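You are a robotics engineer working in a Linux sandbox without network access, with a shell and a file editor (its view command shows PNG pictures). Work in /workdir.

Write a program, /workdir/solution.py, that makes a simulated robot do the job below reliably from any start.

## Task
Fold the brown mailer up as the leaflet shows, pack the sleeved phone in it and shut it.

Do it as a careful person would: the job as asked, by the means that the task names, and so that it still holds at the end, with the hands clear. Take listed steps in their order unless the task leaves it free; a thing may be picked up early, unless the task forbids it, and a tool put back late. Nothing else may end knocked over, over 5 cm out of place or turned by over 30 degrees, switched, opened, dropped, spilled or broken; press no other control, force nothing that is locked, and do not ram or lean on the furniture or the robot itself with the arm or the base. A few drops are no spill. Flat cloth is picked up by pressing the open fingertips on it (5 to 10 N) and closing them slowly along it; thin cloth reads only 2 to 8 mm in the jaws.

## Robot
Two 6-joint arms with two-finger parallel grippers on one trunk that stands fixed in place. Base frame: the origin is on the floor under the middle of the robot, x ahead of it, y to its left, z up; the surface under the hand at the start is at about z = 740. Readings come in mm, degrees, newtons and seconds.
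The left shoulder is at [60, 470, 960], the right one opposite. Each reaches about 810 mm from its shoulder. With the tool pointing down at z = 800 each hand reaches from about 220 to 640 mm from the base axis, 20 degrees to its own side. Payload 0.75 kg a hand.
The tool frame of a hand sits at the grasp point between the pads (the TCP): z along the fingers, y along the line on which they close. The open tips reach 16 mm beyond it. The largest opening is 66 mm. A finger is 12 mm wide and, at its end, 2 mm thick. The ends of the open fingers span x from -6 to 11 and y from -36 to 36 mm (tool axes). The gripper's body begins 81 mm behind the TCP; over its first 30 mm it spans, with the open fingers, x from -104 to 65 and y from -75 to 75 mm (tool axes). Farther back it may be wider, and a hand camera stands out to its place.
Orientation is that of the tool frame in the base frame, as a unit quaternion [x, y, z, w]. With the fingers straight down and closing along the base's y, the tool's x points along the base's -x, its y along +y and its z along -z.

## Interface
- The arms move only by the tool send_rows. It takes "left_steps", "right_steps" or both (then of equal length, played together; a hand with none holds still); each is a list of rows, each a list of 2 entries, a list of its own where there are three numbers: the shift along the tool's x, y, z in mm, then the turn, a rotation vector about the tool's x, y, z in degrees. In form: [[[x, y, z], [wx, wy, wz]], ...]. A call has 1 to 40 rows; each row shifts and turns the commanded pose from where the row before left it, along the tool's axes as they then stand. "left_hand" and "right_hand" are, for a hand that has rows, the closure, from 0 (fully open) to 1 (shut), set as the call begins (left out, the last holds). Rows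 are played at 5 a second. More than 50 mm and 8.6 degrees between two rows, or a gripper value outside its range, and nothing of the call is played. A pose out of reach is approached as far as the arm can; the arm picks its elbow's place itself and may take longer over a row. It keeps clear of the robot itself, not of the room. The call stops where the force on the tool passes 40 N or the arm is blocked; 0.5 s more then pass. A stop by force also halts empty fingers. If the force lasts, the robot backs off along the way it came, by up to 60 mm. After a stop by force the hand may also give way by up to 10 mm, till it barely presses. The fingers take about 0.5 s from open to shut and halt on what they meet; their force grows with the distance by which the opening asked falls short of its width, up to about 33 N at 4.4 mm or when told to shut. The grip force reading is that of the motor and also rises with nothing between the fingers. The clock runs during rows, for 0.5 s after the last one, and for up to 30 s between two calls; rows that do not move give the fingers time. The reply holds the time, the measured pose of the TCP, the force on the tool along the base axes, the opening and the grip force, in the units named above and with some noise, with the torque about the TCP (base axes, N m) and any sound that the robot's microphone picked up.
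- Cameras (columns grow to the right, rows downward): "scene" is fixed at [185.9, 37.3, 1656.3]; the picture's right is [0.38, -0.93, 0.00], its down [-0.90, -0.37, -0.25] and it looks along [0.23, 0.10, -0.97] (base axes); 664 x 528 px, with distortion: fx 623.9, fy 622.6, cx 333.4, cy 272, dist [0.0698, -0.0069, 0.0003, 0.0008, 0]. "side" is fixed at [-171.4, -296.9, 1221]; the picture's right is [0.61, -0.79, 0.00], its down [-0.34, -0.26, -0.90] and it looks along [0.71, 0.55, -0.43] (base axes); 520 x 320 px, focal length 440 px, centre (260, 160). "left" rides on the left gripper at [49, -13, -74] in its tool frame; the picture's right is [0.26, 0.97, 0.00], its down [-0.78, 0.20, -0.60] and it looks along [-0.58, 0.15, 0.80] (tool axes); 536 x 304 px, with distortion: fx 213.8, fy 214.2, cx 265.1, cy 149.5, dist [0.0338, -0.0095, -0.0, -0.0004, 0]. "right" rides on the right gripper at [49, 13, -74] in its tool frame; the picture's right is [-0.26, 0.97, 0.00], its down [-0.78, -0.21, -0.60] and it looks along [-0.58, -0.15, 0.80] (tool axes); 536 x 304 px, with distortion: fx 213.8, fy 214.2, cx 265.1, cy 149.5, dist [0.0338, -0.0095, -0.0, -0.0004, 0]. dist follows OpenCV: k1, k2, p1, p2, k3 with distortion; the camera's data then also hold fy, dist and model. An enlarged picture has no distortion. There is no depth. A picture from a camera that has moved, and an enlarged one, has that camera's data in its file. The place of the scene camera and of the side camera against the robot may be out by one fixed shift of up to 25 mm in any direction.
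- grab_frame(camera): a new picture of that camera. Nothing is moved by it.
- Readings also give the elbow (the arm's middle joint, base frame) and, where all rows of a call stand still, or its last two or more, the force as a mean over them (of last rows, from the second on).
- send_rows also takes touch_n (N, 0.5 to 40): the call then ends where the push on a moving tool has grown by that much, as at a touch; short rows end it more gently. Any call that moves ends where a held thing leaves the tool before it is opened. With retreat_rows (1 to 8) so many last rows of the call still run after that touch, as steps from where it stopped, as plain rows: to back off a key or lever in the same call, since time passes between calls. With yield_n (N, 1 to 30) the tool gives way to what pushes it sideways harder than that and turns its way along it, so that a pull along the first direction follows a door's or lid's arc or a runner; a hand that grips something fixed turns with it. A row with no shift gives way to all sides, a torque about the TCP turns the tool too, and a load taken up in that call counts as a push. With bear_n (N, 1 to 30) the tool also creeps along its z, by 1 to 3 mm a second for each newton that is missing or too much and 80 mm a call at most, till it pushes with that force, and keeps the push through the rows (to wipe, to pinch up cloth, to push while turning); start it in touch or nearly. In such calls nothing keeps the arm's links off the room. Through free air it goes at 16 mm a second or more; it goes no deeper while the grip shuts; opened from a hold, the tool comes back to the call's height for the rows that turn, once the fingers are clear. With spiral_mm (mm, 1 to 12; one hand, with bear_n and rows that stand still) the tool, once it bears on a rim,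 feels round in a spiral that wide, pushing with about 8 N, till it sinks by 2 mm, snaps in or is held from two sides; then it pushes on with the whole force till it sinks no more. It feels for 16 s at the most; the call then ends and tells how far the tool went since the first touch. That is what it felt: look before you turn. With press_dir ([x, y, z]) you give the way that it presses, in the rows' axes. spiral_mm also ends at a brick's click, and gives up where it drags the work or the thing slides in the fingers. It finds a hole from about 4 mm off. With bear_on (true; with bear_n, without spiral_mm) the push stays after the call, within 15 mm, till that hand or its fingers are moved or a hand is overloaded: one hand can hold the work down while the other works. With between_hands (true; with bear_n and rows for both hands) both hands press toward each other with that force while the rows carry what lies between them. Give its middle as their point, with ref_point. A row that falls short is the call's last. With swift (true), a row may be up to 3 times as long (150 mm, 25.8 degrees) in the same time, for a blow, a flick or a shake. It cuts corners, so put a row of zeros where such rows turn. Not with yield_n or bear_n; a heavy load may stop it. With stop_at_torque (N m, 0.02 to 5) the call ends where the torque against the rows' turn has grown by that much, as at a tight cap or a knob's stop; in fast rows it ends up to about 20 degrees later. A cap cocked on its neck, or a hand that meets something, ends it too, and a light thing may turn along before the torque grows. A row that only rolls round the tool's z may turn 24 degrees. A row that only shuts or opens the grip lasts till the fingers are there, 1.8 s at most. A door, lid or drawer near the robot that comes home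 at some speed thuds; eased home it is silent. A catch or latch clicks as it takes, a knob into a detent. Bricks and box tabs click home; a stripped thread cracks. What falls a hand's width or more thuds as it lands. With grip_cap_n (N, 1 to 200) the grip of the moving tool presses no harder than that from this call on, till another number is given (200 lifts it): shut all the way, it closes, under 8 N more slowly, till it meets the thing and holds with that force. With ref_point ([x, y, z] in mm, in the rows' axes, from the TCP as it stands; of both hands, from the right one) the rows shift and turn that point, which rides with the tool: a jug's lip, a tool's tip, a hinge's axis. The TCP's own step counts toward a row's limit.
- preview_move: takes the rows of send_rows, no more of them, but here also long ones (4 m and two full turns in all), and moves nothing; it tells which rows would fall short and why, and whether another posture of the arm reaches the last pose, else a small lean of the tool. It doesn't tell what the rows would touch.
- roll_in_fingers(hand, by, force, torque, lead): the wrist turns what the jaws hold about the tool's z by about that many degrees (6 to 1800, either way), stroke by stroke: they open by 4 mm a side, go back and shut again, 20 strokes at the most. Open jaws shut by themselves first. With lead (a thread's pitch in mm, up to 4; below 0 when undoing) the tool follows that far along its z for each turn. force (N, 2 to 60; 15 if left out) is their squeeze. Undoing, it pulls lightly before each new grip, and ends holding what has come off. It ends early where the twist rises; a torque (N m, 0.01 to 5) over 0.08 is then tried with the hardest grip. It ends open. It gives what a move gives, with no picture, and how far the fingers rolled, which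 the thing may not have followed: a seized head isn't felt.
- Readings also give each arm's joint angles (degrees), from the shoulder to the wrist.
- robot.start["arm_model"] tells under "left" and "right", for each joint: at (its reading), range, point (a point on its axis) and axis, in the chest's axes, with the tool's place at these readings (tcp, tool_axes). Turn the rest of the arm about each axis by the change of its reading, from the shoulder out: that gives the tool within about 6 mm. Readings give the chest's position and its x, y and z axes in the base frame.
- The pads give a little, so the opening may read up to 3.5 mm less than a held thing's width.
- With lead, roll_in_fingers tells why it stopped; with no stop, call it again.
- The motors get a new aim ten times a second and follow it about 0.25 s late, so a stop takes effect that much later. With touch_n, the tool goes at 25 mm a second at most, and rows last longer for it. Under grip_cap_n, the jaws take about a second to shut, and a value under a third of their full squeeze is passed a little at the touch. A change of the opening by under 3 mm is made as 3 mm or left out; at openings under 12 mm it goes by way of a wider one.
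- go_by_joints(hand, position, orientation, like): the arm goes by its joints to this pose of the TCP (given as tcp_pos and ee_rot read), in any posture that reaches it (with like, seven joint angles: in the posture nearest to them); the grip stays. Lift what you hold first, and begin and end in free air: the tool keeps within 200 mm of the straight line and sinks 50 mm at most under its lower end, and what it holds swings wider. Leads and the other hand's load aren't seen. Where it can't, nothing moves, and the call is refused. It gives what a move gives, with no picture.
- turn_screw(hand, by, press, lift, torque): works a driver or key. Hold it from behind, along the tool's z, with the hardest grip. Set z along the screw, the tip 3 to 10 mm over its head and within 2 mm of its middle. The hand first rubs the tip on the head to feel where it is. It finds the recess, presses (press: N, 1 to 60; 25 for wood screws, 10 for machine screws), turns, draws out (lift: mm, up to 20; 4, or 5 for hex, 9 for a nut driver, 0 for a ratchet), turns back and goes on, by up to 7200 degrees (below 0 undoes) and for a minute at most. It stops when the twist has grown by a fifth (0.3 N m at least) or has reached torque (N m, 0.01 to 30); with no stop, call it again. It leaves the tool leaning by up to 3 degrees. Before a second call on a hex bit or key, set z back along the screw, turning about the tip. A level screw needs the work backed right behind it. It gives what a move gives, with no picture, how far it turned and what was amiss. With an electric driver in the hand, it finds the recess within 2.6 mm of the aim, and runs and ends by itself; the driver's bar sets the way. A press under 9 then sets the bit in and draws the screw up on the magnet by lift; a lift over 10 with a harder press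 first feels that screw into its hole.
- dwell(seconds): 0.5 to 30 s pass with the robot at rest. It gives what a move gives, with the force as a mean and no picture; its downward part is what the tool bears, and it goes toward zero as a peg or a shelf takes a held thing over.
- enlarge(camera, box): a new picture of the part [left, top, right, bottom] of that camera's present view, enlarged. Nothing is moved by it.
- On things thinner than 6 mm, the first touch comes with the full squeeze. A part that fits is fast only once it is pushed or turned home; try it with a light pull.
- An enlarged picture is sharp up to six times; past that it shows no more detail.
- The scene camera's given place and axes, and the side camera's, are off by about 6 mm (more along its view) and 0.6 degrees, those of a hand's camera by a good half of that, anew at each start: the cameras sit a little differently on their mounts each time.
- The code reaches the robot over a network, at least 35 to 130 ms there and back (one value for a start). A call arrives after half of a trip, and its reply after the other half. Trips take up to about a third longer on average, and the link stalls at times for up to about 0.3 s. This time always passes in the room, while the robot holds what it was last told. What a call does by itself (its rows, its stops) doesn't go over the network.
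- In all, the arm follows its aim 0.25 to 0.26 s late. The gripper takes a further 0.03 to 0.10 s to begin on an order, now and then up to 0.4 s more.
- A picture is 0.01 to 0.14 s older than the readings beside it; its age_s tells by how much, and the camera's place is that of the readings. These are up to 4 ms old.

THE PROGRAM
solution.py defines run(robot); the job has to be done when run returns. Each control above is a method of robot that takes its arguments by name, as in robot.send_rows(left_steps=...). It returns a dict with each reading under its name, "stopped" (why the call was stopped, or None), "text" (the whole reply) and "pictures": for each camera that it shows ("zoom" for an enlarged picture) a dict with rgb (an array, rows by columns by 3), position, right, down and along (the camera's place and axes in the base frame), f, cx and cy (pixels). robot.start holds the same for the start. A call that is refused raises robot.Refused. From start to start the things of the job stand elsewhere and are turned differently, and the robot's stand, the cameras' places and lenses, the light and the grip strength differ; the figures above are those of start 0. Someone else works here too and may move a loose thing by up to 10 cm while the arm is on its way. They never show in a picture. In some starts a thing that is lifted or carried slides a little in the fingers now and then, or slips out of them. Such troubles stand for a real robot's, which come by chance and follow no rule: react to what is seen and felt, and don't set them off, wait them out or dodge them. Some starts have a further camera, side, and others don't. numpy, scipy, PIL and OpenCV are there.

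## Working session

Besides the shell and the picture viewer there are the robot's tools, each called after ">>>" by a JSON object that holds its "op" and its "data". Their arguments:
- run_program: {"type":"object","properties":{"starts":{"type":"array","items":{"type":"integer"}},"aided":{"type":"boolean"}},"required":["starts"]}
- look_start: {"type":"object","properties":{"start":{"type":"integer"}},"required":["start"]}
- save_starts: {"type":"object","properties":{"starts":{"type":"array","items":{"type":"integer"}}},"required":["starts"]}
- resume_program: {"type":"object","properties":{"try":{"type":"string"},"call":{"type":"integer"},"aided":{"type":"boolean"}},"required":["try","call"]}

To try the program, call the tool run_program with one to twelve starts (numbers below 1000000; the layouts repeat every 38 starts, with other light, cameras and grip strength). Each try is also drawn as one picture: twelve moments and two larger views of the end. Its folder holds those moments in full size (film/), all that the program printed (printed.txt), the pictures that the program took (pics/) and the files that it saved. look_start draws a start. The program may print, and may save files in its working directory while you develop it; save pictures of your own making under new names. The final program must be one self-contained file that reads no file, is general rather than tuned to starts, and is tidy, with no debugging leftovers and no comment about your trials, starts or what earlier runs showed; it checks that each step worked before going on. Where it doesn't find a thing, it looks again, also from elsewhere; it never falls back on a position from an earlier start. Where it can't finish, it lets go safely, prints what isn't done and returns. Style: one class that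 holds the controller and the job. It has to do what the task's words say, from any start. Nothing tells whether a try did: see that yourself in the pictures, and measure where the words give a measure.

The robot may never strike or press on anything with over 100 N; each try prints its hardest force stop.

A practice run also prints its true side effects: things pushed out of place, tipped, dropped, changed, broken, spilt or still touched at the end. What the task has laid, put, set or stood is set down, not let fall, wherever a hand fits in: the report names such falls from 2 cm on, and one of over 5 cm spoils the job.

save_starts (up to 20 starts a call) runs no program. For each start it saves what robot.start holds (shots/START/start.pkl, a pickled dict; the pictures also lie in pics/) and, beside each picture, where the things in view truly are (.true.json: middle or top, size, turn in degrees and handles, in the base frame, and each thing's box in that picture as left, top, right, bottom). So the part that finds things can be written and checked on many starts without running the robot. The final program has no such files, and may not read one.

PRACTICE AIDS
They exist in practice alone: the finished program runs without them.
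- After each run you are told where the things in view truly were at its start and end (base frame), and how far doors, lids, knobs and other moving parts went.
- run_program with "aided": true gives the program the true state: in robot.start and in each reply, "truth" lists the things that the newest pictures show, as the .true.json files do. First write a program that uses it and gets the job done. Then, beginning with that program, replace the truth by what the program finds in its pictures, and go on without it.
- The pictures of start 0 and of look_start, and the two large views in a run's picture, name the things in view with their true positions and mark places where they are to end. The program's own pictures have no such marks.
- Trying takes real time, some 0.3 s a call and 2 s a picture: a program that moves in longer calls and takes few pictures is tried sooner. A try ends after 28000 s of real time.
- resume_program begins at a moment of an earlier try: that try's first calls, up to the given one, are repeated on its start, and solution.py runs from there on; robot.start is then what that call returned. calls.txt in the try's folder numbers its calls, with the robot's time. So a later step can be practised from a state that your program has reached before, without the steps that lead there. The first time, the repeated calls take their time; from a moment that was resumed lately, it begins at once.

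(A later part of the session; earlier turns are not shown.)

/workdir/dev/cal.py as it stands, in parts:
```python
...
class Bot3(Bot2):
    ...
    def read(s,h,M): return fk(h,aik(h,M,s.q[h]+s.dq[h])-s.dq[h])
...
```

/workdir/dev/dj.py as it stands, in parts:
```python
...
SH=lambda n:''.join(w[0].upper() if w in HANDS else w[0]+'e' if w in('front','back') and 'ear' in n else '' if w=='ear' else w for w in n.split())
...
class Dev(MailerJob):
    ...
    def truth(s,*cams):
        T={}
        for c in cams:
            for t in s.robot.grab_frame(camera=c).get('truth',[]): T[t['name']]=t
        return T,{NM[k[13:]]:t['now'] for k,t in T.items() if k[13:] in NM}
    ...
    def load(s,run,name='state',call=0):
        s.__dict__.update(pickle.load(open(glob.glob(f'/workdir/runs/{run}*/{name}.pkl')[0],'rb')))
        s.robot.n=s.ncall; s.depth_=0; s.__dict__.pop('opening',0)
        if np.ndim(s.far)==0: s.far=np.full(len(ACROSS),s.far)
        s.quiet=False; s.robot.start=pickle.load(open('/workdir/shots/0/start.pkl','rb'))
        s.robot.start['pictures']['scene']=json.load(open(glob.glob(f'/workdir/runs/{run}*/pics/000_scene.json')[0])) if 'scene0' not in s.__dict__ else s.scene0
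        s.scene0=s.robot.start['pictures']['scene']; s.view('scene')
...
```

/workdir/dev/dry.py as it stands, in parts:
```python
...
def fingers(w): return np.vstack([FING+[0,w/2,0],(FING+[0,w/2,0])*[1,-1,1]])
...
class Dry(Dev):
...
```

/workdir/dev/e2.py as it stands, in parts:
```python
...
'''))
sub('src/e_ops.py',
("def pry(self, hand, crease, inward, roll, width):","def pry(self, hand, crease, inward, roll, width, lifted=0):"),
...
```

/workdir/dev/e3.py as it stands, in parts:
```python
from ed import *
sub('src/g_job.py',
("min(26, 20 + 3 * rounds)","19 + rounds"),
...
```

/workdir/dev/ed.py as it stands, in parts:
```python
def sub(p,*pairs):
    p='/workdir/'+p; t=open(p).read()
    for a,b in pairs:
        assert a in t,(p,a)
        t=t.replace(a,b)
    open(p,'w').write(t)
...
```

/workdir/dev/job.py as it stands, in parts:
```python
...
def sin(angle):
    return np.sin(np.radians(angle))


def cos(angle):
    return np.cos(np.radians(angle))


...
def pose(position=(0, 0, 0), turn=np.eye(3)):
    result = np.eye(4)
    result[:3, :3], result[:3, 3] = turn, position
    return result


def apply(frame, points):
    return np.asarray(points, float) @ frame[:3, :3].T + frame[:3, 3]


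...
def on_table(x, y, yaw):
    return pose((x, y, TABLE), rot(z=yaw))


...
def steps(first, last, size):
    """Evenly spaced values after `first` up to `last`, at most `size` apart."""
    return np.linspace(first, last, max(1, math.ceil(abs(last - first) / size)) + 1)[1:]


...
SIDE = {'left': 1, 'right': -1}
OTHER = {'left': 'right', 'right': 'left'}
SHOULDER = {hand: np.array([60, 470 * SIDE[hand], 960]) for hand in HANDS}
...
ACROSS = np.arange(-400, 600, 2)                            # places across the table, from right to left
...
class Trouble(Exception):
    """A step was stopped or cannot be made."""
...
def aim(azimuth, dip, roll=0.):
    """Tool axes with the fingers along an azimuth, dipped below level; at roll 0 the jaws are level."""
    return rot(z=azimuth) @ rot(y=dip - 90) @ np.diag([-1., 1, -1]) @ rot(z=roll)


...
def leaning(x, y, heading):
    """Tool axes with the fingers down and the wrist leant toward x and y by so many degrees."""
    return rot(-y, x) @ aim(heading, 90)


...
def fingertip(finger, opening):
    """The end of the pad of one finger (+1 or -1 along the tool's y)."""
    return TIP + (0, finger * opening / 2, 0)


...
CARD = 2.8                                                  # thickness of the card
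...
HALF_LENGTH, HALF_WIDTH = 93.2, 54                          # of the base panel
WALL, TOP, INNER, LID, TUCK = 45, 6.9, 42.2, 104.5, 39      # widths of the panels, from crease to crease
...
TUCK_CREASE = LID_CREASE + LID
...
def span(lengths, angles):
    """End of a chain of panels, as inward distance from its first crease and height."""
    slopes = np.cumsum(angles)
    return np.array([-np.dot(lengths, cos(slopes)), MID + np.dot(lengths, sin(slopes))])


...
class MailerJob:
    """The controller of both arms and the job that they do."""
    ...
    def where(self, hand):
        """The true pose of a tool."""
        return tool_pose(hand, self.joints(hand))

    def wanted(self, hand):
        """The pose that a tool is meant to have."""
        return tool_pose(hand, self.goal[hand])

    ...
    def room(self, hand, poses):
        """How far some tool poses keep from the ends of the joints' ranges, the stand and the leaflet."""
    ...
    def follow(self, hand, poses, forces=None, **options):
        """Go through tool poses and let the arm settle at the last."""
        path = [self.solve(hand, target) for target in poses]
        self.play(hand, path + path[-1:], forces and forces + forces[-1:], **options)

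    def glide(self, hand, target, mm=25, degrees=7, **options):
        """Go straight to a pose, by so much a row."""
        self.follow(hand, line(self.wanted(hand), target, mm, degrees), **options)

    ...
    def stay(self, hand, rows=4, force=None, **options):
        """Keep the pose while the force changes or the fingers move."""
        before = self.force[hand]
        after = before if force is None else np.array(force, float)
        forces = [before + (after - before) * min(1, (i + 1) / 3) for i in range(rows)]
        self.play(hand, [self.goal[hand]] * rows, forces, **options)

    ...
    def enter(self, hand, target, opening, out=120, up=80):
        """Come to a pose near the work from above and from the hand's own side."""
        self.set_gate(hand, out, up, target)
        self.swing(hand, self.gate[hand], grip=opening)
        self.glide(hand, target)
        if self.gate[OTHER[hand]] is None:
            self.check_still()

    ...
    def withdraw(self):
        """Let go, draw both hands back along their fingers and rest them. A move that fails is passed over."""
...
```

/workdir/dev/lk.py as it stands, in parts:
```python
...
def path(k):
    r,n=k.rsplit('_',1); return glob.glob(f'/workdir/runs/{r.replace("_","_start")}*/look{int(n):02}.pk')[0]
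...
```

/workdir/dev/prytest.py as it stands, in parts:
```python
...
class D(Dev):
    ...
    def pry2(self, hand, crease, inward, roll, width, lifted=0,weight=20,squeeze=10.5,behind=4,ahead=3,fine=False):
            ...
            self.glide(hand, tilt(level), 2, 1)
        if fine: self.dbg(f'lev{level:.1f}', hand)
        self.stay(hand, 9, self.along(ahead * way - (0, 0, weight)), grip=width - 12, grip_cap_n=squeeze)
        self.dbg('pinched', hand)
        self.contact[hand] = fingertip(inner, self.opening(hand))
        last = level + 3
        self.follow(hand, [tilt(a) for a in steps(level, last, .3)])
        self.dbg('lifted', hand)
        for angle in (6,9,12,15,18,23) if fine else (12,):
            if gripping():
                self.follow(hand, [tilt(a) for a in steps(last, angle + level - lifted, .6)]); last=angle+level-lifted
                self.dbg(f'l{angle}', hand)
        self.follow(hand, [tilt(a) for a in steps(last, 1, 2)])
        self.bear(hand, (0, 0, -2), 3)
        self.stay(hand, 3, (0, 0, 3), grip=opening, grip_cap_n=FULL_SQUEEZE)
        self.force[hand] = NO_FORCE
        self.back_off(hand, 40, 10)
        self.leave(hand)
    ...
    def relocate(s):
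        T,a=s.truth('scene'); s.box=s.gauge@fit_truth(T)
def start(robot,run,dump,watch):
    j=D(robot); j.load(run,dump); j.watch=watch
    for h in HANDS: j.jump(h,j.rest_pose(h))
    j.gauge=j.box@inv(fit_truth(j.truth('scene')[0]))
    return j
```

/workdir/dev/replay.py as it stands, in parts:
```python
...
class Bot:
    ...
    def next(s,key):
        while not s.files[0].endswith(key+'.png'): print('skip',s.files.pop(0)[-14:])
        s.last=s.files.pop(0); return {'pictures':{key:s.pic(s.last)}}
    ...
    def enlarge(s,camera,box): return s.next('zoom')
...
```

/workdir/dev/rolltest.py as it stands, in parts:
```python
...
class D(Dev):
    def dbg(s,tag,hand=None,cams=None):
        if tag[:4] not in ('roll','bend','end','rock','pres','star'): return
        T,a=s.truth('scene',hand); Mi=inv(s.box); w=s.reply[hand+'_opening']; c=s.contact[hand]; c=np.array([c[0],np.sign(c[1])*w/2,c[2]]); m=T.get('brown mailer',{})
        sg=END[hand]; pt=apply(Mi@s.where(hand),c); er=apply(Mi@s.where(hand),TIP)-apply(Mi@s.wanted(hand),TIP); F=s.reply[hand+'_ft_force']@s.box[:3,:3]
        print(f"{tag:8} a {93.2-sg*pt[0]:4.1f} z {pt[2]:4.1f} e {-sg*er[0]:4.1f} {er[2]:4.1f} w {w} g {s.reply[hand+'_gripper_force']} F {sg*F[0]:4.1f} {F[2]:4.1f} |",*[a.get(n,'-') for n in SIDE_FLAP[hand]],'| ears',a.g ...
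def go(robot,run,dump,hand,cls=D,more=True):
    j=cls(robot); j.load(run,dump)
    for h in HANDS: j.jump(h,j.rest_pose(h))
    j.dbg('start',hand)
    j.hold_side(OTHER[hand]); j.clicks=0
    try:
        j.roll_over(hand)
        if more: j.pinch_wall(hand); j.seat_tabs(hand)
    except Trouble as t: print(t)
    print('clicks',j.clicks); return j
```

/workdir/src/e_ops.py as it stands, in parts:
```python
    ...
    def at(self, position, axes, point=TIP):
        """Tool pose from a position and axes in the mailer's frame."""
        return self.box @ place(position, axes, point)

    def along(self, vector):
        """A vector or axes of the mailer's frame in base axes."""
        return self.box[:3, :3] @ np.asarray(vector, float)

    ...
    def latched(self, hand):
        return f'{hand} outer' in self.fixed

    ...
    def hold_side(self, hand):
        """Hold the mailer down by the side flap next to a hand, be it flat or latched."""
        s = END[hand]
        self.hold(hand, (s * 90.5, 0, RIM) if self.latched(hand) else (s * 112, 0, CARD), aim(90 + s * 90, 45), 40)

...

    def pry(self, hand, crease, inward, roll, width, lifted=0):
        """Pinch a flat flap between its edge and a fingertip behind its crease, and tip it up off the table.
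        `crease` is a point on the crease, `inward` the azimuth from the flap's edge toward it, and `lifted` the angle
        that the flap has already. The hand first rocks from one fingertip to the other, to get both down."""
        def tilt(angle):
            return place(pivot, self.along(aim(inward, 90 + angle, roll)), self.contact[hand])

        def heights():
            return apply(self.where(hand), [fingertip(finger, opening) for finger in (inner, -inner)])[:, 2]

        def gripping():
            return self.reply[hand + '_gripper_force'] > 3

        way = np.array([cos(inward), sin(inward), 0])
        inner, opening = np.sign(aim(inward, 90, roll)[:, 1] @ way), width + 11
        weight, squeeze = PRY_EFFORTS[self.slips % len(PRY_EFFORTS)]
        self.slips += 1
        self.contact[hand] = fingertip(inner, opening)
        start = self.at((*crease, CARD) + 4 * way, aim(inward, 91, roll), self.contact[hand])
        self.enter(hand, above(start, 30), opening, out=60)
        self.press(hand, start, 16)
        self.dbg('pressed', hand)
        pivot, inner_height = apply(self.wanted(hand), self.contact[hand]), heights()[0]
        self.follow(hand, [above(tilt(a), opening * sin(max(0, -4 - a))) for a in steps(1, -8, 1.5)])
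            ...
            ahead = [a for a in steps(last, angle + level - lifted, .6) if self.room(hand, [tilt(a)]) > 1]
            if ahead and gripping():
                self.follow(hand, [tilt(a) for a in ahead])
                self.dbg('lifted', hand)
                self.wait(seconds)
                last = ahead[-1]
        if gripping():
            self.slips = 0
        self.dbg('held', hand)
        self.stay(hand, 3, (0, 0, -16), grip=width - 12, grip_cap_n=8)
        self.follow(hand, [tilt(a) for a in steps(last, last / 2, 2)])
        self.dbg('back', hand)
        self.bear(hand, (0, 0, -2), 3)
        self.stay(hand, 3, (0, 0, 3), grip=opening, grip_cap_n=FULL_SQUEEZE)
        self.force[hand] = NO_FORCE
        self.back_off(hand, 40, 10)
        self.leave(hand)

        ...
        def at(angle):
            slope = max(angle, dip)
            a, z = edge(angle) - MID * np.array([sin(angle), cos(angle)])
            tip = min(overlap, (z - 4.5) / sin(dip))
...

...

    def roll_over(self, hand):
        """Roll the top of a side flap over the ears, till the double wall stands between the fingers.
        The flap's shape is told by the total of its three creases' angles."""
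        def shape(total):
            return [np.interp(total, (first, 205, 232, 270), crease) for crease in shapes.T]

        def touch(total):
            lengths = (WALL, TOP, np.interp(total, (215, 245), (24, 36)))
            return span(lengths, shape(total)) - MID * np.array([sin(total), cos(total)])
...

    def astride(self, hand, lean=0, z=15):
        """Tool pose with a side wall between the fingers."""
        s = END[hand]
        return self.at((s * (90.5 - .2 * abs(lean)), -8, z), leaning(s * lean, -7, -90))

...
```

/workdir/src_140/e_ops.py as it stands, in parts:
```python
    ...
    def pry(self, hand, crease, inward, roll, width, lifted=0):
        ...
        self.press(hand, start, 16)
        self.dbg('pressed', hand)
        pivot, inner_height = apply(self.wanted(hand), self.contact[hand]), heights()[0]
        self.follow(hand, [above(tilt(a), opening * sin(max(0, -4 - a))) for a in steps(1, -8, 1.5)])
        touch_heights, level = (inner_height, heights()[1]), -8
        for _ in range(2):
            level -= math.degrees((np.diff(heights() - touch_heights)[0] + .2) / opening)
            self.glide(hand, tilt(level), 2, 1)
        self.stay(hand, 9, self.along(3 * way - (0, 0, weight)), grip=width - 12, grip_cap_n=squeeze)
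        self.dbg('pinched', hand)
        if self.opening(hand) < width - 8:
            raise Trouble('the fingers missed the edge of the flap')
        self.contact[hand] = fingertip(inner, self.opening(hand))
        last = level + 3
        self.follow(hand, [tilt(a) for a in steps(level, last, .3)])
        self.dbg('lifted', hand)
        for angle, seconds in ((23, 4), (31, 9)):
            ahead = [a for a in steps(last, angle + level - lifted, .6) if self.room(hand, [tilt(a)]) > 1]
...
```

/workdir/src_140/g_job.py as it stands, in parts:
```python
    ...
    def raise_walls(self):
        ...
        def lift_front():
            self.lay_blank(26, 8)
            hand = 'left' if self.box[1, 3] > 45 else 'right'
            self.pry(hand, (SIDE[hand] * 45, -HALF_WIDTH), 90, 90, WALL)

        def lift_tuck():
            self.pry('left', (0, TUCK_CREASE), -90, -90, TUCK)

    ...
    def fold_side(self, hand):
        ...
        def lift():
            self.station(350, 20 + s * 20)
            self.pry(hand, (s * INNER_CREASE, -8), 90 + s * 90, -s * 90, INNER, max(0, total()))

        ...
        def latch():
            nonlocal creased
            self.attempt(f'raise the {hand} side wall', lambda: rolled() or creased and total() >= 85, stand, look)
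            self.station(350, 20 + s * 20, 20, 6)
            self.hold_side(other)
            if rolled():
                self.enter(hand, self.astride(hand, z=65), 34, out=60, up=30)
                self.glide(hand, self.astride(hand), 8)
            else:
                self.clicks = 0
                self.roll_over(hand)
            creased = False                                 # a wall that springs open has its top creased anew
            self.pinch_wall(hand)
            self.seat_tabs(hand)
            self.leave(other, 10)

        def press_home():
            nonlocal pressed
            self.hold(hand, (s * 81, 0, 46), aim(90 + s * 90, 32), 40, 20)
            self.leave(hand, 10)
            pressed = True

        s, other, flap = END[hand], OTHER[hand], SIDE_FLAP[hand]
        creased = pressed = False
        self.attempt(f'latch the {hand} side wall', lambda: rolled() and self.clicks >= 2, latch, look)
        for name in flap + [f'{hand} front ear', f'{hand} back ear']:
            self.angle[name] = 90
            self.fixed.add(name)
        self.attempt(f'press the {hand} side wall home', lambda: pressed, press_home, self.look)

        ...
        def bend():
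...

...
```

```bash
cd /workdir; cat > solution.py <<'E'
import sys; sys.path.insert(0,'/workdir/dev')
from prytest import *
import job
def run(robot):
    j=start(robot,'140_start337','l1','front')
    cv2.imwrite('z.png',robot.enlarge(camera='scene',box=[230,170,490,430])['pictures']['zoom']['rgb'][...,::-1])
    d=j.dbg
    def dbg(tag,hand=None):
        d(tag,hand); T,a=j.truth('scene','right'); print('      ',{SH(k):v for k,v in a.items() if abs(v)>.5},T.get('brown mailer',{}).get('tilt'))
        if tag=='l12': cv2.imwrite('r.png',robot.enlarge(camera='right',box=[130,0,400,160])['pictures']['zoom']['rgb'][...,::-1])
    j.dbg=dbg
    j.pry2('left',(45,-HALF_WIDTH),90,90,WALL,fine=True,weight=30,squeeze=13,ahead=-3,behind=6)
E
sed -i 's/for angle in (6,9,12,15,18,23) if fine/for angle in (9,12,13.5,15,16.5,18,23) if fine/; s/^        self.follow(hand, \[tilt(a) for a in steps(last, 1, 2)\])/        self.stay(hand,3,(0,0,-14)); self.follow(hand, [tilt(a) for a in steps(last, 1, 2)])/' dev/prytest.py
```

```text
(no output)
```

>>> {"op": "resume_program", "data": {"try": "140_start337", "call": 244, "aided": true}}

```text
start 337: the program ran to its end; ended at 457 s after 45 calls; force stops 0; side effects: rb tray was pushed out of place; picture: runs/145_start337/film.png
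truly, at the start (base frame, mm): brown mailer middle [281.0, 197.0, 741.0], turned -108.0 degrees; sleeved phone middle [332.0, -110.0, 756.0], turned 85.0 degrees; brown mailer inside top [285.0, 196.0, 743.0], turned -108.0 degrees; brown mailer left inner wall middle [334.0, 356.0, 741.0], turned to 0.0 degrees (shut 90.0, open 0.0); brown mailer left wall top middle [326.0, 332.0, 741.0], turned to 0.0 degrees (shut 90.0, open 0.0); brown mailer left outer wall middle [318.0, 307.0, 741.0], turned to 0.0 degrees (shut 90.0, open 0.0); brown mailer left back ear middle [388.0, 281.0, 741.0], turned to 0.0 degrees (shut 90.0, open 0.0); brown mailer right back ear middle [317.0, 66.0, 741.0], turned to 0.0 degrees (shut 90.0, open 0.0); brown mailer right inner wall middle [229.0, 38.0, 741.0], turned to 0.0 degrees (shut 90.0, open 0.0); brown mailer left front ear middle [245.0, 328.0, 741.0], turned to -0.0 degrees (shut 90.0, open 0.0); brown mailer right wall top middle [237.0, 62.0, 741.0], turned to 0.0 degrees (shut 90.0, open 0.0); blue parts tray middle [332.0, -110.0, 745.0], turned 85.0 degrees; brown mailer right outer wall middle [245.0, 87.0, 741.0], turned to 0.0 degrees (shut 90.0, open 0.0); brown mailer right lid wing middle [397.0, 56.0, 741.0], turned to 0.0 degrees (shut 90.0, open 0.0); brown mailer left lid wing middle [458.0, 242.0, 741.0], turned to 0.0 degrees (shut 90.0, open 0.0); brown mailer right front ear middle [175.0, 113.0, 741.0], turned to -0.0 degrees (shut 90.0, open 0.0)
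truly, at the end (base frame, mm): brown mailer middle [323.0, 146.0, 741.0], turned -1.0 degrees; sleeved phone middle [366.0, -296.0, 756.0], turned 85.0 degrees; brown mailer inside top [323.0, 150.0, 743.0], turned -1.0 degrees; brown mailer left lid wing middle [227.0, 301.0, 742.0], turned to 0.3 degrees (shut 90.0, open 0.0); brown mailer lid middle [325.0, 297.0, 742.0], turned to -0.0 degrees (shut 90.0, open 0.0); brown mailer left back ear middle [211.0, 223.0, 742.0], turned to 0.2 degrees (shut 90.0, open 0.0); brown mailer tuck flap middle [326.0, 369.0, 742.0], turned to -0.0 degrees (shut 90.0, open 0.0); brown mailer back wall middle [324.0, 223.0, 742.0], turned to 0.0 degrees (shut 90.0, open 0.0); blue parts tray middle [366.0, -295.0, 745.0], turned 85.0 degrees; brown mailer left outer wall middle [207.0, 148.0, 742.0], turned to 0.3 degrees (shut 90.0, open 0.0); brown mailer left wall top middle [181.0, 148.0, 742.0], turned to -0.3 degrees (shut 90.0, open 0.0); brown mailer left inner wall middle [155.0, 149.0, 742.0], turned to 0.4 degrees (shut 90.0, open 0.0); brown mailer right lid wing middle [423.0, 298.0, 742.0], turned to 0.3 degrees (shut 90.0, open 0.0); brown mailer right back ear middle [437.0, 220.0, 742.0], turned to 0.7 degrees (shut 90.0, open 0.0); brown mailer left front ear middle [209.0, 72.0, 742.0], turned to 0.4 degrees (shut 90.0, open 0.0); brown mailer front wall middle [322.0, 70.0, 742.0], turned to 0.2 degrees (shut 90.0, open 0.0)
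truly, parts that move: brown mailer left inner wall turns from 90 (shut) to 0 (open) degrees: 0 at the start, 0 to 0.4 on the way, 0.4 at the end; brown mailer left wall top turns from 90 (shut) to 0 (open) degrees: 0 at the start, -0.3 to 0 on the way, -0.3 at the end; brown mailer left outer wall turns from 90 (shut) to 0 (open) degrees: 0 at the start, 0 to 0.4 on the way, 0.3 at the end; brown mailer left back ear turns from 90 (shut) to 0 (open) degrees: 0 at the start, 0 to 0.2 on the way, 0.2 at the end; brown mailer right back ear turns from 90 (shut) to 0 (open) degrees: 0 at the start, 0 to 0.7 on the way, 0.7 at the end; brown mailer right inner wall turns from 90 (shut) to 0 (open) degrees: 0 at the start, 0 to 0 on the way, 0 at the end; brown mailer left front ear turns from 90 (shut) to 0 (open) degrees: -0 at the start, -0 to 0.4 on the way, 0.4 at the end; brown mailer right wall top turns from 90 (shut) to 0 (open) degrees: 0 at the start, 0 to 0 on the way, -0 at the end
lev-3.4  [  45.2  -47.3    2.4   45.4 -105.2   -0.6] w 58.0 g 0.0 F [ 4.7 -5.6  8. ] hd [-1. -1.  1.] | 0.3 [324.0, 141.0]
       {} 0
pinched  [ 45.  -50.    1.8  45.1 -99.9  -0.7] w 49.9 g 13.0 F [ 4.5 -2.5 19.3] hd [-1. -1.  1.] | 0.3 [324.0, 140.0]
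       {'Router': 0.6} 0
lifted   [ 44.6 -50.    2.   44.6 -99.9   2.4] w 49.9 g 12.0 F [ 7.6 -9.8 14.4] hd [-1. -1.  1.] | 4.1 [324.0, 141.0]
       {'front': 4.1, 'Router': 0.6} 0
l9       [ 43.9 -49.8   1.8  43.9 -98.6   7.1] w 49.0 g 12.6 F [ 8.4 -8.2 15.8] hd [-1. -1.  1.] | 10.0 [323.0, 141.0]
       {'front': 10.0, 'Router': 0.6} 0
l12      [ 44.  -49.9   2.1  43.9 -98.1   9.9] w 48.8 g 11.6 F [ 7.5 -9.2 15.9] hd [-1. -1.  1.] | 13.4 [323.0, 142.0]
       {'front': 13.4, 'Router': 0.6} 0
l13.5    [ 42.8 -52.    2.   42.7 -84.4   7.6] w 32.9 g 0.0 F [ 3.3 -0.  18.7] hd [-1. -1.  1.] | 0.2 [323.0, 142.0]
       {'Router': 0.8, 'Rbe': 0.7} 0
```

```bash
cd /workdir/runs/145_start337; python3 -c "
import cv2,numpy as np
a=cv2.imread('z.png'); b=cv2.imread('r.png'); h=560
f=lambda x:cv2.resize(x,(int(x.shape[1]*h/x.shape[0]),h))
cv2.imwrite('/workdir/v.png',np.hstack([f(a),f(b)]))"
```

```text
(no output)
```

View /workdir/v.png

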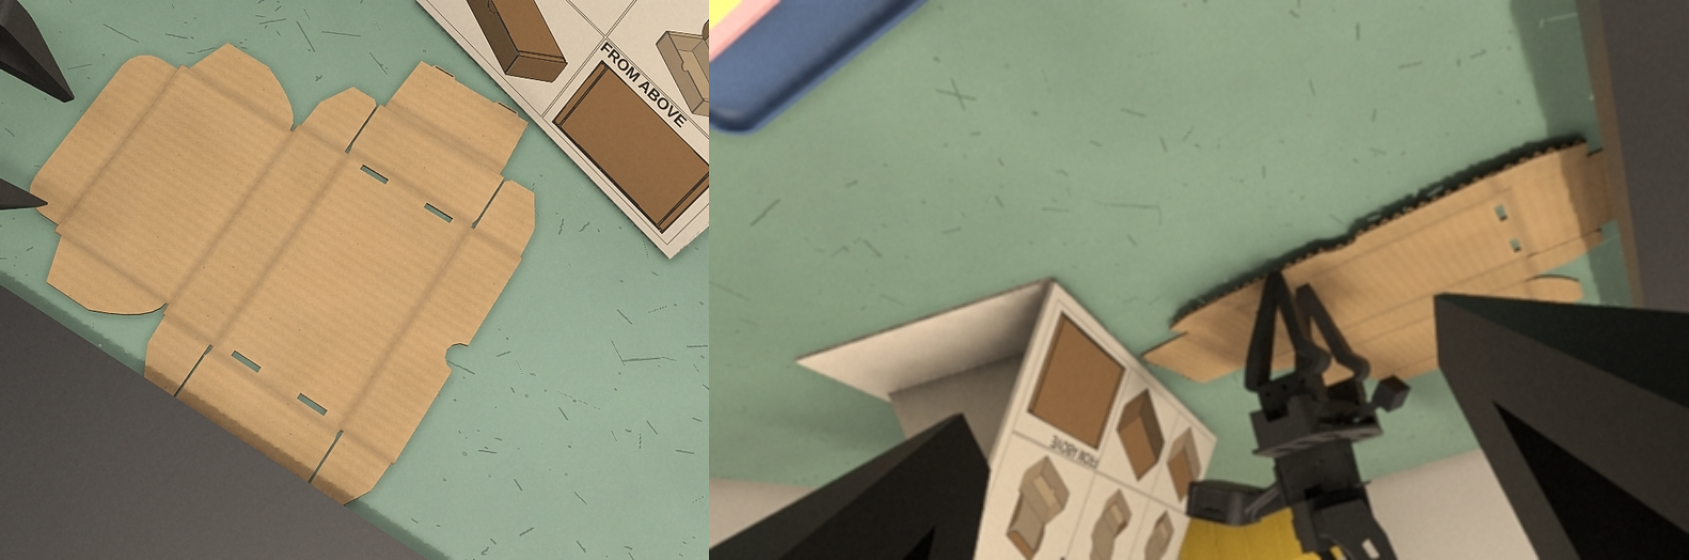

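```bash
cd /workdir; sed -i 's/if fine else (12,)/if fine else (18,)/' dev/prytest.py; cat > solution.py <<'E'
import sys; sys.path.insert(0,'/workdir/dev')
from prytest import *
import job
def run(robot):
    j=start(robot,'140_start337','l1','front'); d=j.dbg
    j.dbg=lambda tag,hand=None: d(tag,hand) if tag in('l18','pinched') else None
    for hand,x,roll,k in (('left',-45,90,{}),('left',45,-90,{}),('left',70,90,{}),('left',45,90,dict(behind=9)),('left',-45,-90,{})):
        j.relocate(); print(hand,x,roll,k)
        try: j.pry2(hand,(x,-HALF_WIDTH),90,roll,WALL,**{**dict(weight=27,squeeze=11.5,ahead=-1),**k})
        except Trouble as t: print(t); j.withdraw()
E
```

```text
(no output)
```

>>> {"op": "resume_program", "data": {"try": "140_start337", "call": 244, "aided": true}}

```text
start 337: the program ran to its end; ended at 619 s after 114 calls; force stops 0; side effects: rb tray was pushed out of place; picture: runs/146_start337/film.png
truly, at the start (base frame, mm): brown mailer middle [281.0, 197.0, 741.0], turned -108.0 degrees; sleeved phone middle [332.0, -110.0, 756.0], turned 85.0 degrees; brown mailer inside top [285.0, 196.0, 743.0], turned -108.0 degrees; brown mailer left inner wall middle [334.0, 356.0, 741.0], turned to 0.0 degrees (shut 90.0, open 0.0); brown mailer left wall top middle [326.0, 332.0, 741.0], turned to 0.0 degrees (shut 90.0, open 0.0); brown mailer left outer wall middle [318.0, 307.0, 741.0], turned to 0.0 degrees (shut 90.0, open 0.0); brown mailer left back ear middle [388.0, 281.0, 741.0], turned to 0.0 degrees (shut 90.0, open 0.0); brown mailer right back ear middle [317.0, 66.0, 741.0], turned to 0.0 degrees (shut 90.0, open 0.0); brown mailer right inner wall middle [229.0, 38.0, 741.0], turned to 0.0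 degrees (shut 90.0, open 0.0); brown mailer left front ear middle [245.0, 328.0, 741.0], turned to -0.0 degrees (shut 90.0, open 0.0); brown mailer right wall top middle [237.0, 62.0, 741.0], turned to 0.0 degrees (shut 90.0, open 0.0); blue parts tray middle [332.0, -110.0, 745.0], turned 85.0 degrees; brown mailer right outer wall middle [245.0, 87.0, 741.0], turned to 0.0 degrees (shut 90.0, open 0.0); brown mailer right lid wing middle [397.0, 56.0, 741.0], turned to 0.0 degrees (shut 90.0, open 0.0); brown mailer left lid wing middle [458.0, 242.0, 741.0], turned to 0.0 degrees (shut 90.0, open 0.0); brown mailer right front ear middle [175.0, 113.0, 741.0], turned to -0.0 degrees (shut 90.0, open 0.0)
truly, at the end (base frame, mm): brown mailer middle [321.0, 158.0, 742.0], turned -3.0 degrees; sleeved phone middle [366.0, -296.0, 756.0], turned 85.0 degrees; brown mailer inside top [321.0, 162.0, 743.0], turned -3.0 degrees; brown mailer left lid wing middle [232.0, 317.0, 742.0], turned to 0.3 degrees (shut 90.0, open 0.0); brown mailer left back ear middle [212.0, 239.0, 742.0], turned to 0.3 degrees (shut 90.0, open 0.0); brown mailer lid middle [329.0, 309.0, 742.0], turned to -0.2 degrees (shut 90.0, open 0.0); brown mailer back wall middle [325.0, 235.0, 742.0], turned to -0.3 degrees (shut 90.0, open 0.0); blue parts tray middle [366.0, -295.0, 745.0], turned 85.0 degrees; brown mailer tuck flap middle [333.0, 380.0, 742.0], turned to -0.0 degrees (shut 90.0, open 0.0); brown mailer left outer wall middle [205.0, 164.0, 742.0], turned to 0.8 degrees (shut 90.0, open 0.0); brown mailer left wall top middle [179.0, 166.0, 742.0], turned to -0.3 degrees (shut 90.0, open 0.0); brown mailer left inner wall middle [154.0, 167.0, 743.0], turned to 0.3 degrees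 (shut 90.0, open 0.0); brown mailer right lid wing middle [427.0, 306.0, 742.0], turned to 0.3 degrees (shut 90.0, open 0.0); brown mailer right back ear middle [438.0, 227.0, 742.0], turned to 0.5 degrees (shut 90.0, open 0.0); brown mailer left front ear middle [204.0, 89.0, 745.0], turned to 0.6 degrees (shut 90.0, open 0.0); brown mailer front wall middle [317.0, 82.0, 745.0], turned to 8.1 degrees (shut 90.0, open 0.0)
truly, parts that move: brown mailer left inner wall turns from 90 (shut) to 0 (open) degrees: 0 at the start, 0 to 0.4 on the way, 0.3 at the end; brown mailer left wall top turns from 90 (shut) to 0 (open) degrees: 0 at the start, -0.3 to 0 on the way, -0.3 at the end; brown mailer left outer wall turns from 90 (shut) to 0 (open) degrees: 0 at the start, 0 to 1.2 on the way, 0.8 at the end; brown mailer left back ear turns from 90 (shut) to 0 (open) degrees: 0 at the start, 0 to 0.4 on the way, 0.3 at the end; brown mailer right back ear turns from 90 (shut) to 0 (open) degrees: 0 at the start, 0 to 0.5 on the way, 0.5 at the end; brown mailer right inner wall turns from 90 (shut) to 0 (open) degrees: 0 at the start, 0 to 0 on the way, 0 at the end; brown mailer left front ear turns from 90 (shut) to 0 (open) degrees: -0 at the start, -0 to 0.7 on the way, 0.6 at the end; brown mailer right wall top turns from 90 (shut) to 0 (open) degrees: 0 at the start, 0 to 0 on the way, -0 at the end
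left -45 90 {}
pinched  [ -45.7  -49.5    2.1  -45.7 -100.    -0.4] w 50.6 g 9.5 F [ 0.6  0.7 14.3] hd [-1. -1.  1.] | 0.5 [324.0, 141.0]
l18      [-47.6 -49.3   2.3 -47.7 -80.8  10. ] w 32.4 g 0.0 F [ 3.2 -0.9 15.7] hd [-1. -1.  1.] | 0.2 [323.0, 143.0]
left 45 -90 {}
pinched  [ 44.5 -98.8  -0.6  44.3 -49.3   1.9] w 49.5 g 9.8 F [ 2.3 -2.3 15.5] hd [-1. -1.  1.] | 0.3 [323.0, 142.0]
l18      [ 41.6 -94.1  14.3  42.2 -47.4   2.2] w 48.3 g 9.1 F [ 6.6 -9.3 14.9] hd [-1. -1.  1.] | 19.5 [322.0, 144.0]
left 70 90 {}
pinched  [ 68.5 -50.4   1.8  68.5 -98.7  -0.4] w 48.3 g 9.2 F [ 0.1  1.7 14.7] hd [-1. -1.  1.] | 4.0 [323.0, 141.0]
l18      [ 65.6 -48.4   2.1  65.1 -94.   14.2] w 47.1 g 8.9 F [ 8.4 -8.9 13.6] hd [-1. -1.  1.] | 22.3 [321.0, 145.0]
left 45 90 {'behind': 9}
pinched  [ 43.9 -45.5   1.8  44.1 -99.   -0.3] w 53.6 g 9.2 F [ 3.8 -3.4 18.1] hd [-1. -1.  1.] | 5.9 [321.0, 148.0]
l18      [ 41.9 -44.7   2.2  41.6 -93.5  15.5] w 50.6 g 9.8 F [ 6.9 -9.1 12.4] hd [-1. -1.  1.] | 25.4 [320.0, 152.0]
left -45 -90 {}
pinched  [-45.9 -98.9  -0.  -45.9 -49.7   2.2] w 49.2 g 9.4 F [ 1.3 -1.7 15.3] hd [-1. -1.  1.] | 7.8 [322.0, 149.0]
l18      [-48.  -94.   14.3 -47.7 -48.7   2.4] w 46.9 g 9.4 F [ 4.6 -8.9 13.4] hd [-1. -1.  1.] | 25.6 [321.0, 151.0]
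```

```bash
cd /workdir; cp src_140/e_ops.py src/e_ops.py; cd dev; PYTHONPATH=. python3 - <<'E'
from ed import *
sub('src/e_ops.py',("""    def pry(self, hand, crease, inward, roll, width, lifted=0):""","""    def pry(self, hand, crease, inward, rolls, width, lifted=0):"""),
("""        that the flap has already. The hand first rocks from one fingertip to the other, to get both down.\"\"\"
""","""        that the flap has already. The hand first rocks from one fingertip to the other, to get both down.
        After a slip it takes the next of its `rolls`, and other efforts.\"\"\"
"""),
("""        way = np.array([cos(inward), sin(inward), 0])
        inner, opening = np.sign(aim(inward, 90, roll)[:, 1] @ way), width + 11
""","""        def roomy(roll):
            return self.room(hand, [self.at((*crease, CARD), aim(inward, dip, roll)) for dip in (82, 112)]) > 3

        way, rolls = np.array([cos(inward), sin(inward), 0]), list(filter(roomy, rolls)) or rolls[:1]
        roll = rolls[self.slips % len(rolls)]
        inner, opening = np.sign(aim(inward, 90, roll)[:, 1] @ way), width + 11
"""),
("""        self.stay(hand, 9, self.along(3 * way - (0, 0, weight)), grip=width - 12, grip_cap_n=squeeze)
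""","""        push = self.along(3 * way - (0, 0, weight))
        drawing_in = self.along(way) @ (SHOULDER[hand] - pivot) > 0     # the arm then bears less than it is told
        self.stay(hand, 9, push - drawing_in * self.along(4 * way + (0, 0, 7)), grip=width - 12, grip_cap_n=squeeze)
"""),
("""        self.dbg('held', hand)
        self.follow(hand, [tilt(a) for a in steps(last, last / 2, 2)])
""","""        self.dbg('held', hand)
        self.force[hand] = push
        self.follow(hand, [tilt(a) for a in steps(last, last / 2, 2)])
"""))
sub('src/g_job.py',("(SIDE[hand] * 45, -HALF_WIDTH), 90, 90, WALL)","(SIDE[hand] * 45, -HALF_WIDTH), 90, (90, -90), WALL)"),
("(0, TUCK_CREASE), -90, -90, TUCK)","(0, TUCK_CREASE), -90, (-90, 90), TUCK)"),
("90 + s * 90, -s * 90, INNER,","90 + s * 90, (-s * 90,), INNER,"))
E
python3 - <<'E'
from dry import *
j=Dry(None) if False else None
import pickle
from dj import *
class R: start=pickle.load(open('/workdir/shots/0/start.pkl','rb'))
j=MailerJob(R); j.far=np.full(len(ACROSS),520.)
for far,box in ((540,(345,8)),(540,(330,30)),(465,(318,140))):
  j.far[:]=far; j.box=on_table(*box,0)
  for hand,cr,inw in (('right',(-45,-54),90),('left',(45,-54),90),('left',(0,TUCK_CREASE),-90)):
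    print(box,hand,cr,[round(j.room(hand,[j.at((*cr,CARD),aim(inw,d,r)) for d in (82,112)]),1) for r in (90,-90)], j.along((cos(inw),sin(inw),0))@(SHOULDER[hand]-apply(j.box,(*cr,0)))>0)
E
cd ..; python3 - <<'E'
s=open('dev/rolltest.py').read()
s=s.replace("*m.get('centre',[])[:2])","*m.get('centre',[])[:2],m.get('yaw'),'| h',apply(Mi@s.where(OTHER[hand]),s.contact[OTHER[hand]]))")
s=s.replace("j.hold_side(OTHER[hand]); j.clicks=0","j.hold_side(OTHER[hand]); j.clicks=0; j.dbg('start',hand)")
open('dev/rolltest.py','w').write(s)
E
cat > solution.py <<'E'
import sys; sys.path.insert(0,'/workdir/dev')
from rolltest import *
def run(robot): go(robot,'140_start330','l29','left')
E
```

```text
(345, 8) right (-45, -54) [np.float64(12.5), np.float64(5.2)] False
(345, 8) left (45, -54) [-99, -99] True
(345, 8) left (0, 203.5) [np.float64(20.0), np.float64(20.7)] False
(330, 30) right (-45, -54) [np.float64(8.8), np.float64(-2.2)] False
(330, 30) left (45, -54) [-99, -99] True
(330, 30) left (0, 203.5) [np.float64(17.1), np.float64(17.8)] False
(318, 140) right (-45, -54) [-99, -99] False
(318, 140) left (45, -54) [np.float64(19.6), np.float64(14.0)] True
(318, 140) left (0, 203.5) [np.float64(-1.9), np.float64(12.9)] False
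```

>>> {"op": "resume_program", "data": {"try": "140_start330", "call": 786, "aided": true}}

```text
start 330: the program ran to its end; ended at 1730 s after 64 calls; force stops 0; side effects: rb tray was pushed out of place; return box right roll is still touched; picture: runs/147_start330/film.png
truly, at the start (base frame, mm): brown mailer middle [388.0, 97.0, 741.0], turned 25.0 degrees; sleeved phone middle [386.0, -246.0, 756.0], turned -109.0 degrees; brown mailer inside top [386.0, 100.0, 743.0], turned 25.0 degrees; blue parts tray middle [386.0, -246.0, 745.0], turned -109.0 degrees; brown mailer left front ear middle [317.0, -19.0, 741.0], turned to -0.0 degrees (shut 90.0, open 0.0); brown mailer front wall middle [420.0, 28.0, 741.0], turned to 0.0 degrees (shut 90.0, open 0.0); brown mailer left outer wall middle [282.0, 48.0, 741.0], turned to 0.0 degrees (shut 90.0, open 0.0); brown mailer left wall top middle [259.0, 37.0, 741.0], turned to 0.0 degrees (shut 90.0, open 0.0); brown mailer lid middle [324.0, 234.0, 741.0], turned to -0.0 degrees (shut 90.0, open 0.0); brown mailer back wall middle [355.0, 166.0, 741.0], turned to -0.0 degrees (shut 90.0, open 0.0); brown mailer left inner wall middle [236.0, 27.0, 741.0], turned to 0.0 degrees (shut 90.0, open 0.0); brown mailer right lid wing middle [412.0, 277.0, 741.0], turned to 0.0 degrees (shut 90.0, open 0.0); brown mailer right back ear middle [459.0, 212.0, 741.0], turned to 0.0 degrees (shut 90.0, open 0.0); brown mailer tuck flap middle [294.0, 299.0, 741.0], turned to -0.0 degrees (shut 90.0, open 0.0); brown mailer right front ear middle [522.0, 76.0, 741.0], turned to -0.0 degrees (shut 90.0, open 0.0); brown mailer left lid wing middle [234.0, 195.0, 741.0], turned to 0.0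 degrees (shut 90.0, open 0.0)
truly, at the end (base frame, mm): brown mailer middle [352.0, -24.0, 743.0], turned -89.0 degrees; sleeved phone middle [386.0, -314.0, 756.0], turned -108.0 degrees; brown mailer inside top [356.0, -24.0, 744.0], turned -89.0 degrees; brown mailer right wall top middle [354.0, -115.0, 786.0], turned to 95.0 degrees (shut 90.0, open 0.0); brown mailer right inner wall middle [354.0, -111.0, 764.0], turned to 84.1 degrees (shut 90.0, open 0.0); brown mailer right outer wall middle [354.0, -118.0, 764.0], turned to 89.4 degrees (shut 90.0, open 0.0); brown mailer right front ear middle [323.0, -115.0, 763.0], turned to 89.4 degrees (shut 90.0, open 0.0); brown mailer right back ear middle [385.0, -114.0, 762.0], turned to 89.5 degrees (shut 90.0, open 0.0); brown mailer right lid wing middle [407.0, -122.0, 841.0], turned to 0.1 degrees (shut 90.0, open 0.0); brown mailer front wall middle [298.0, -26.0, 765.0], turned to 89.5 degrees (shut 90.0, open 0.0); brown mailer back wall middle [406.0, -23.0, 765.0], turned to 90.6 degrees (shut 90.0, open 0.0); brown mailer lid middle [405.0, -24.0, 840.0], turned to 0.1 degrees (shut 90.0, open 0.0); brown mailer tuck flap middle [398.0, -25.0, 910.0], turned to 19.3 degrees (shut 90.0, open 0.0); brown mailer left inner wall middle [350.0, 62.0, 768.0], turned to 98.9 degrees (shut 90.0, open 0.0); brown mailer left wall top middle [350.0, 66.0, 789.0], turned to 80.0 degrees (shut 90.0, open 0.0); brown mailer left front ear middle [319.0, 65.0, 765.0], turned to 89.5 degrees (shut 90.0, open 0.0)
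truly, parts that move: brown mailer left front ear turns from 90 (shut) to 0 (open) degrees: -0 at the start, -27.9 to 148.7 on the way, 89.5 at the end; brown mailer front wall turns from 90 (shut) to 0 (open) degrees: 0 at the start, 0 to 146.5 on the way, 89.5 at the end; brown mailer left outer wall turns from 90 (shut) to 0 (open) degrees: 0 at the start, -0.4 to 90.6 on the way, 89.4 at the end; brown mailer left wall top turns from 90 (shut) to 0 (open) degrees: 0 at the start, -2.6 to 99.1 on the way, 80 at the end; brown mailer lid turns from 90 (shut) to 0 (open) degrees: -0 at the start, -0.2 to 13.6 on the way, 0.1 at the end; brown mailer back wall turns from 90 (shut) to 0 (open) degrees: -0 at the start, -0.1 to 148.7 on the way, 90.6 at the end; brown mailer left inner wall turns from 90 (shut) to 0 (open) degrees: 0 at the start, 0 to 106.3 on the way, 98.9 at the end; brown mailer right lid wing turns from 90 (shut) to 0 (open) degrees: 0 at the start, 0 to 0.3 on the way, 0.1 at the end
start    a -220.2 z 208.2 e -0.5 -1.8 w 66.0 g 0.1 F  1.1  0.9 | 50.7 58.3 18.5 | ears 87.3 89.2 | fb - - 353.0 -12.0 -89.0 | h [ 287.5 -118.2  208.2]
start    a -220.1 z 208.1 e -0.5 -1.9 w 66.0 g 0.1 F  1.8  1.1 | - - 18.5 | ears 87.3 89.2 | fb 89.3 89.5 354.0 -12.0 -89.0 | h [89.8 -0.3 46.2]
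bend     a  5.3 z 55.4 e -1.8 -1.8 w 47.9 g 0.1 F  5.4  2.9 | 62.7 76.9 20.9 | ears 87.3 89.2 | fb - - 353.0 -12.0 -89.0 | h [89.5  0.2 46.4]
bend     a 16.4 z 46.3 e -3.3 -3.7 w 47.9 g 0.1 F  5.9  5.6 | 71.0 88.1 24.3 | ears 87.9 89.2 | fb - - 353.0 -12.0 -89.0 | h [89.5  0.2 46.4]
bend     a 25.2 z 43.3 e -2.9  1.5 w 47.9 g 0.7 F  7.0 11.4 | 73.1 77.0 40.3 | ears 89.8 91.3 | fb 89.3 - 353.0 -12.0 -89.0 | h [89.5  0.2 46.4]
roll 205 a 24.4 z 40.2 e -2.6  1.1 w 33.3 g 4.6 F  8.7  8.9 | 77.9 68.9 53.9 | ears 88.5 97.9 | fb 89.3 - 353.0 -13.0 -89.0 | h [89.5  0.2 46.4]
roll 218 a 26.7 z 35.4 e -0.5  2.3 w 32.0 g 4.4 F  6.8  9.5 | 84.2 71.3 58.4 | ears 89.0 100.4 | fb 89.3 - 353.0 -13.0 -89.0 | h [89.4  0.2 46.4]
STOP stopped in row 1 (left hand): the held thing left the tool; the comman
roll 232 a 25.6 z 18.7 e -2.3 -4.4 w 30.4 g 0.1 F  5.0  2.1 | 88.3 96.9 52.3 | ears 89.3 89.4 | fb 89.3 - 353.0 -14.0 -89.0 | h [88.  -0.9 44.1]
roll 245 a 24.3 z 10.6 e  0.0 -3.9 w 26.7 g 0.5 F  4.7  3.6 | 88.6 98.6 58.6 | ears 89.4 89.4 | fb 89.3 - 353.0 -14.0 -89.0 | h [88.  -0.9 44.1]
rocked   a  5.7 z 13.3 e  1.8 -2.7 w 9.6 g 16.6 F -11.7 -6.5 | 89.8 73.9 106.3 | ears 89.5 89.5 | fb 89.3 - 353.0 -14.0 -89.0 | h [88.7 -1.2 43.8]
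HEARD click, click
pressed  a -19.7 z  0.8 e -5.4 -8.1 w 0.0 g 24.8 F -4.7 22.0 | 89.4 80.0 98.9 | ears 89.5 89.5 | fb 89.4 90.6 352.0 -24.0 -89.0 | h [90.8 -3.6 38.6]
clicks 2
```

```bash
cd /workdir/dev; PYTHONPATH=. python3 - <<'E'
from ed import *
s=open('/workdir/src/e_ops.py').read()
a=s.index("    def roll_over(self, hand):"); b=s.index("    def astride(self")
new='''    def roll_over(self, hand, wall_first):
        """Roll the top of a side flap over the ears, till the double wall stands between the fingers. One fingertip
        tips the flap over. It may draw the wall up along with it, or else the other finger stands the wall upright
        first, which keeps the flap off the ears. A shape of the flap is the angles of its three creases."""
        def touch(shape):
            total = sum(shape)
            lengths = (WALL, TOP, np.interp(total, (215, 245), (27 if wall_first else 24, 36)))
            return span(lengths, shape) - MID * np.array([sin(total), cos(total)])

        def push(shape):
            return sin(sum(shape)) * inward + (0, 0, cos(sum(shape)))

        def at(shape, lean=22, opening=None):
            a, z = touch(shape)
            point = fingertip(inner, opening or wide)
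            return self.at((s * (HALF_LENGTH - a), -8, z), leaning(s * lean, -7, -90), point)

        def tip_over(last, count, force, calls):
            shapes = np.linspace(loose, last, count + 1)[1:]
            forces = [force * min(1, 1.3 * (i + 1) / count) * push(shape) for i, shape in enumerate(shapes)]
            self.bend(hand, [at(shape) for shape in shapes], forces, calls)

        s, wide = END[hand], 37 if wall_first else 48
        inward, inner = self.along((-s, 0, 0)), -s * np.sign(leaning(0, 0, -90)[0, 1])
        loose = np.array([self.angle[name] for name in SIDE_FLAP[hand]])
        self.contact[hand] = fingertip(inner, wide)
        self.enter(hand, pose(-22 * inward + (0, 0, 30)) @ at(loose), wide, out=30, up=40)
        self.glide(hand, pose(-22 * push(loose)) @ at(loose), 8)
        self.glide(hand, at(loose), 6)
        if wall_first:
            tipped, tight = loose + max(0, 158 - sum(loose)) * np.array([.45, .45, .1]), np.array([90, 85, 30])
            tip_over(tipped, 5, 2, 1)
            shapes = np.linspace(tipped, (90, 67, 21), 10)[1:]
            self.bend(hand, [at(shape) for shape in shapes], [(2 + .4 * i) * inward - (0, 0, 1) for i in range(9)], 3)
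        else:
            tight = np.minimum(90, loose + max(5, 205 - sum(loose)) * np.array([.45, .4, .15]))
            tip_over(tight, 13, 4, 3)
        for shape, lean, ahead, down in ((tight, 20, 4, 4), ((tight + (90, 90, 52)) / 2, 16, 2, 4),
                                         ((90, 90, 52), 10, 1, 4), ((90, 90, 65), 0, 0, 3)):
            a, z = touch(shape)
            opening = max((a - wall[0] + MID) * cos(lean) + (z - wall[1]) * sin(lean)
                          for wall in (span((r,), shape[:1]) for r in (z - 28 * sin(lean), WALL)))
            self.force[hand] = (ahead if wall_first else (90 - tight[0]) / 8) * inward - (0, 0, down)
            self.glide(hand, at(shape, lean, opening), 3, 2, grip=opening + 2)
            self.dbg(f'roll {sum(shape):.0f}', hand)
        if apply(self.where(hand) - self.wanted(hand), TIP)[2] > 14:
            raise Trouble('the flap has jammed on the ears')

'''
open('/workdir/src/e_ops.py','w').write(s[:a]+new+s[b:])
sub('src/g_job.py',("                self.roll_over(hand)\n","                self.roll_over(hand, next(ways))\n"),
("        creased = pressed = False\n","""        creased = pressed = False
        # Once the other side is latched, the ears no longer give way to a flap that lands on them.
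        ways = itertools.cycle((True, True, False) if self.latched(other) else (False, False, True))
"""))
s=open('rolltest.py').read().replace("j.roll_over(hand)","j.roll_over(hand,way)").replace("more=True)","more=True,way=True)")
open('rolltest.py','w').write(s)
E
```

```text
(no output)
```

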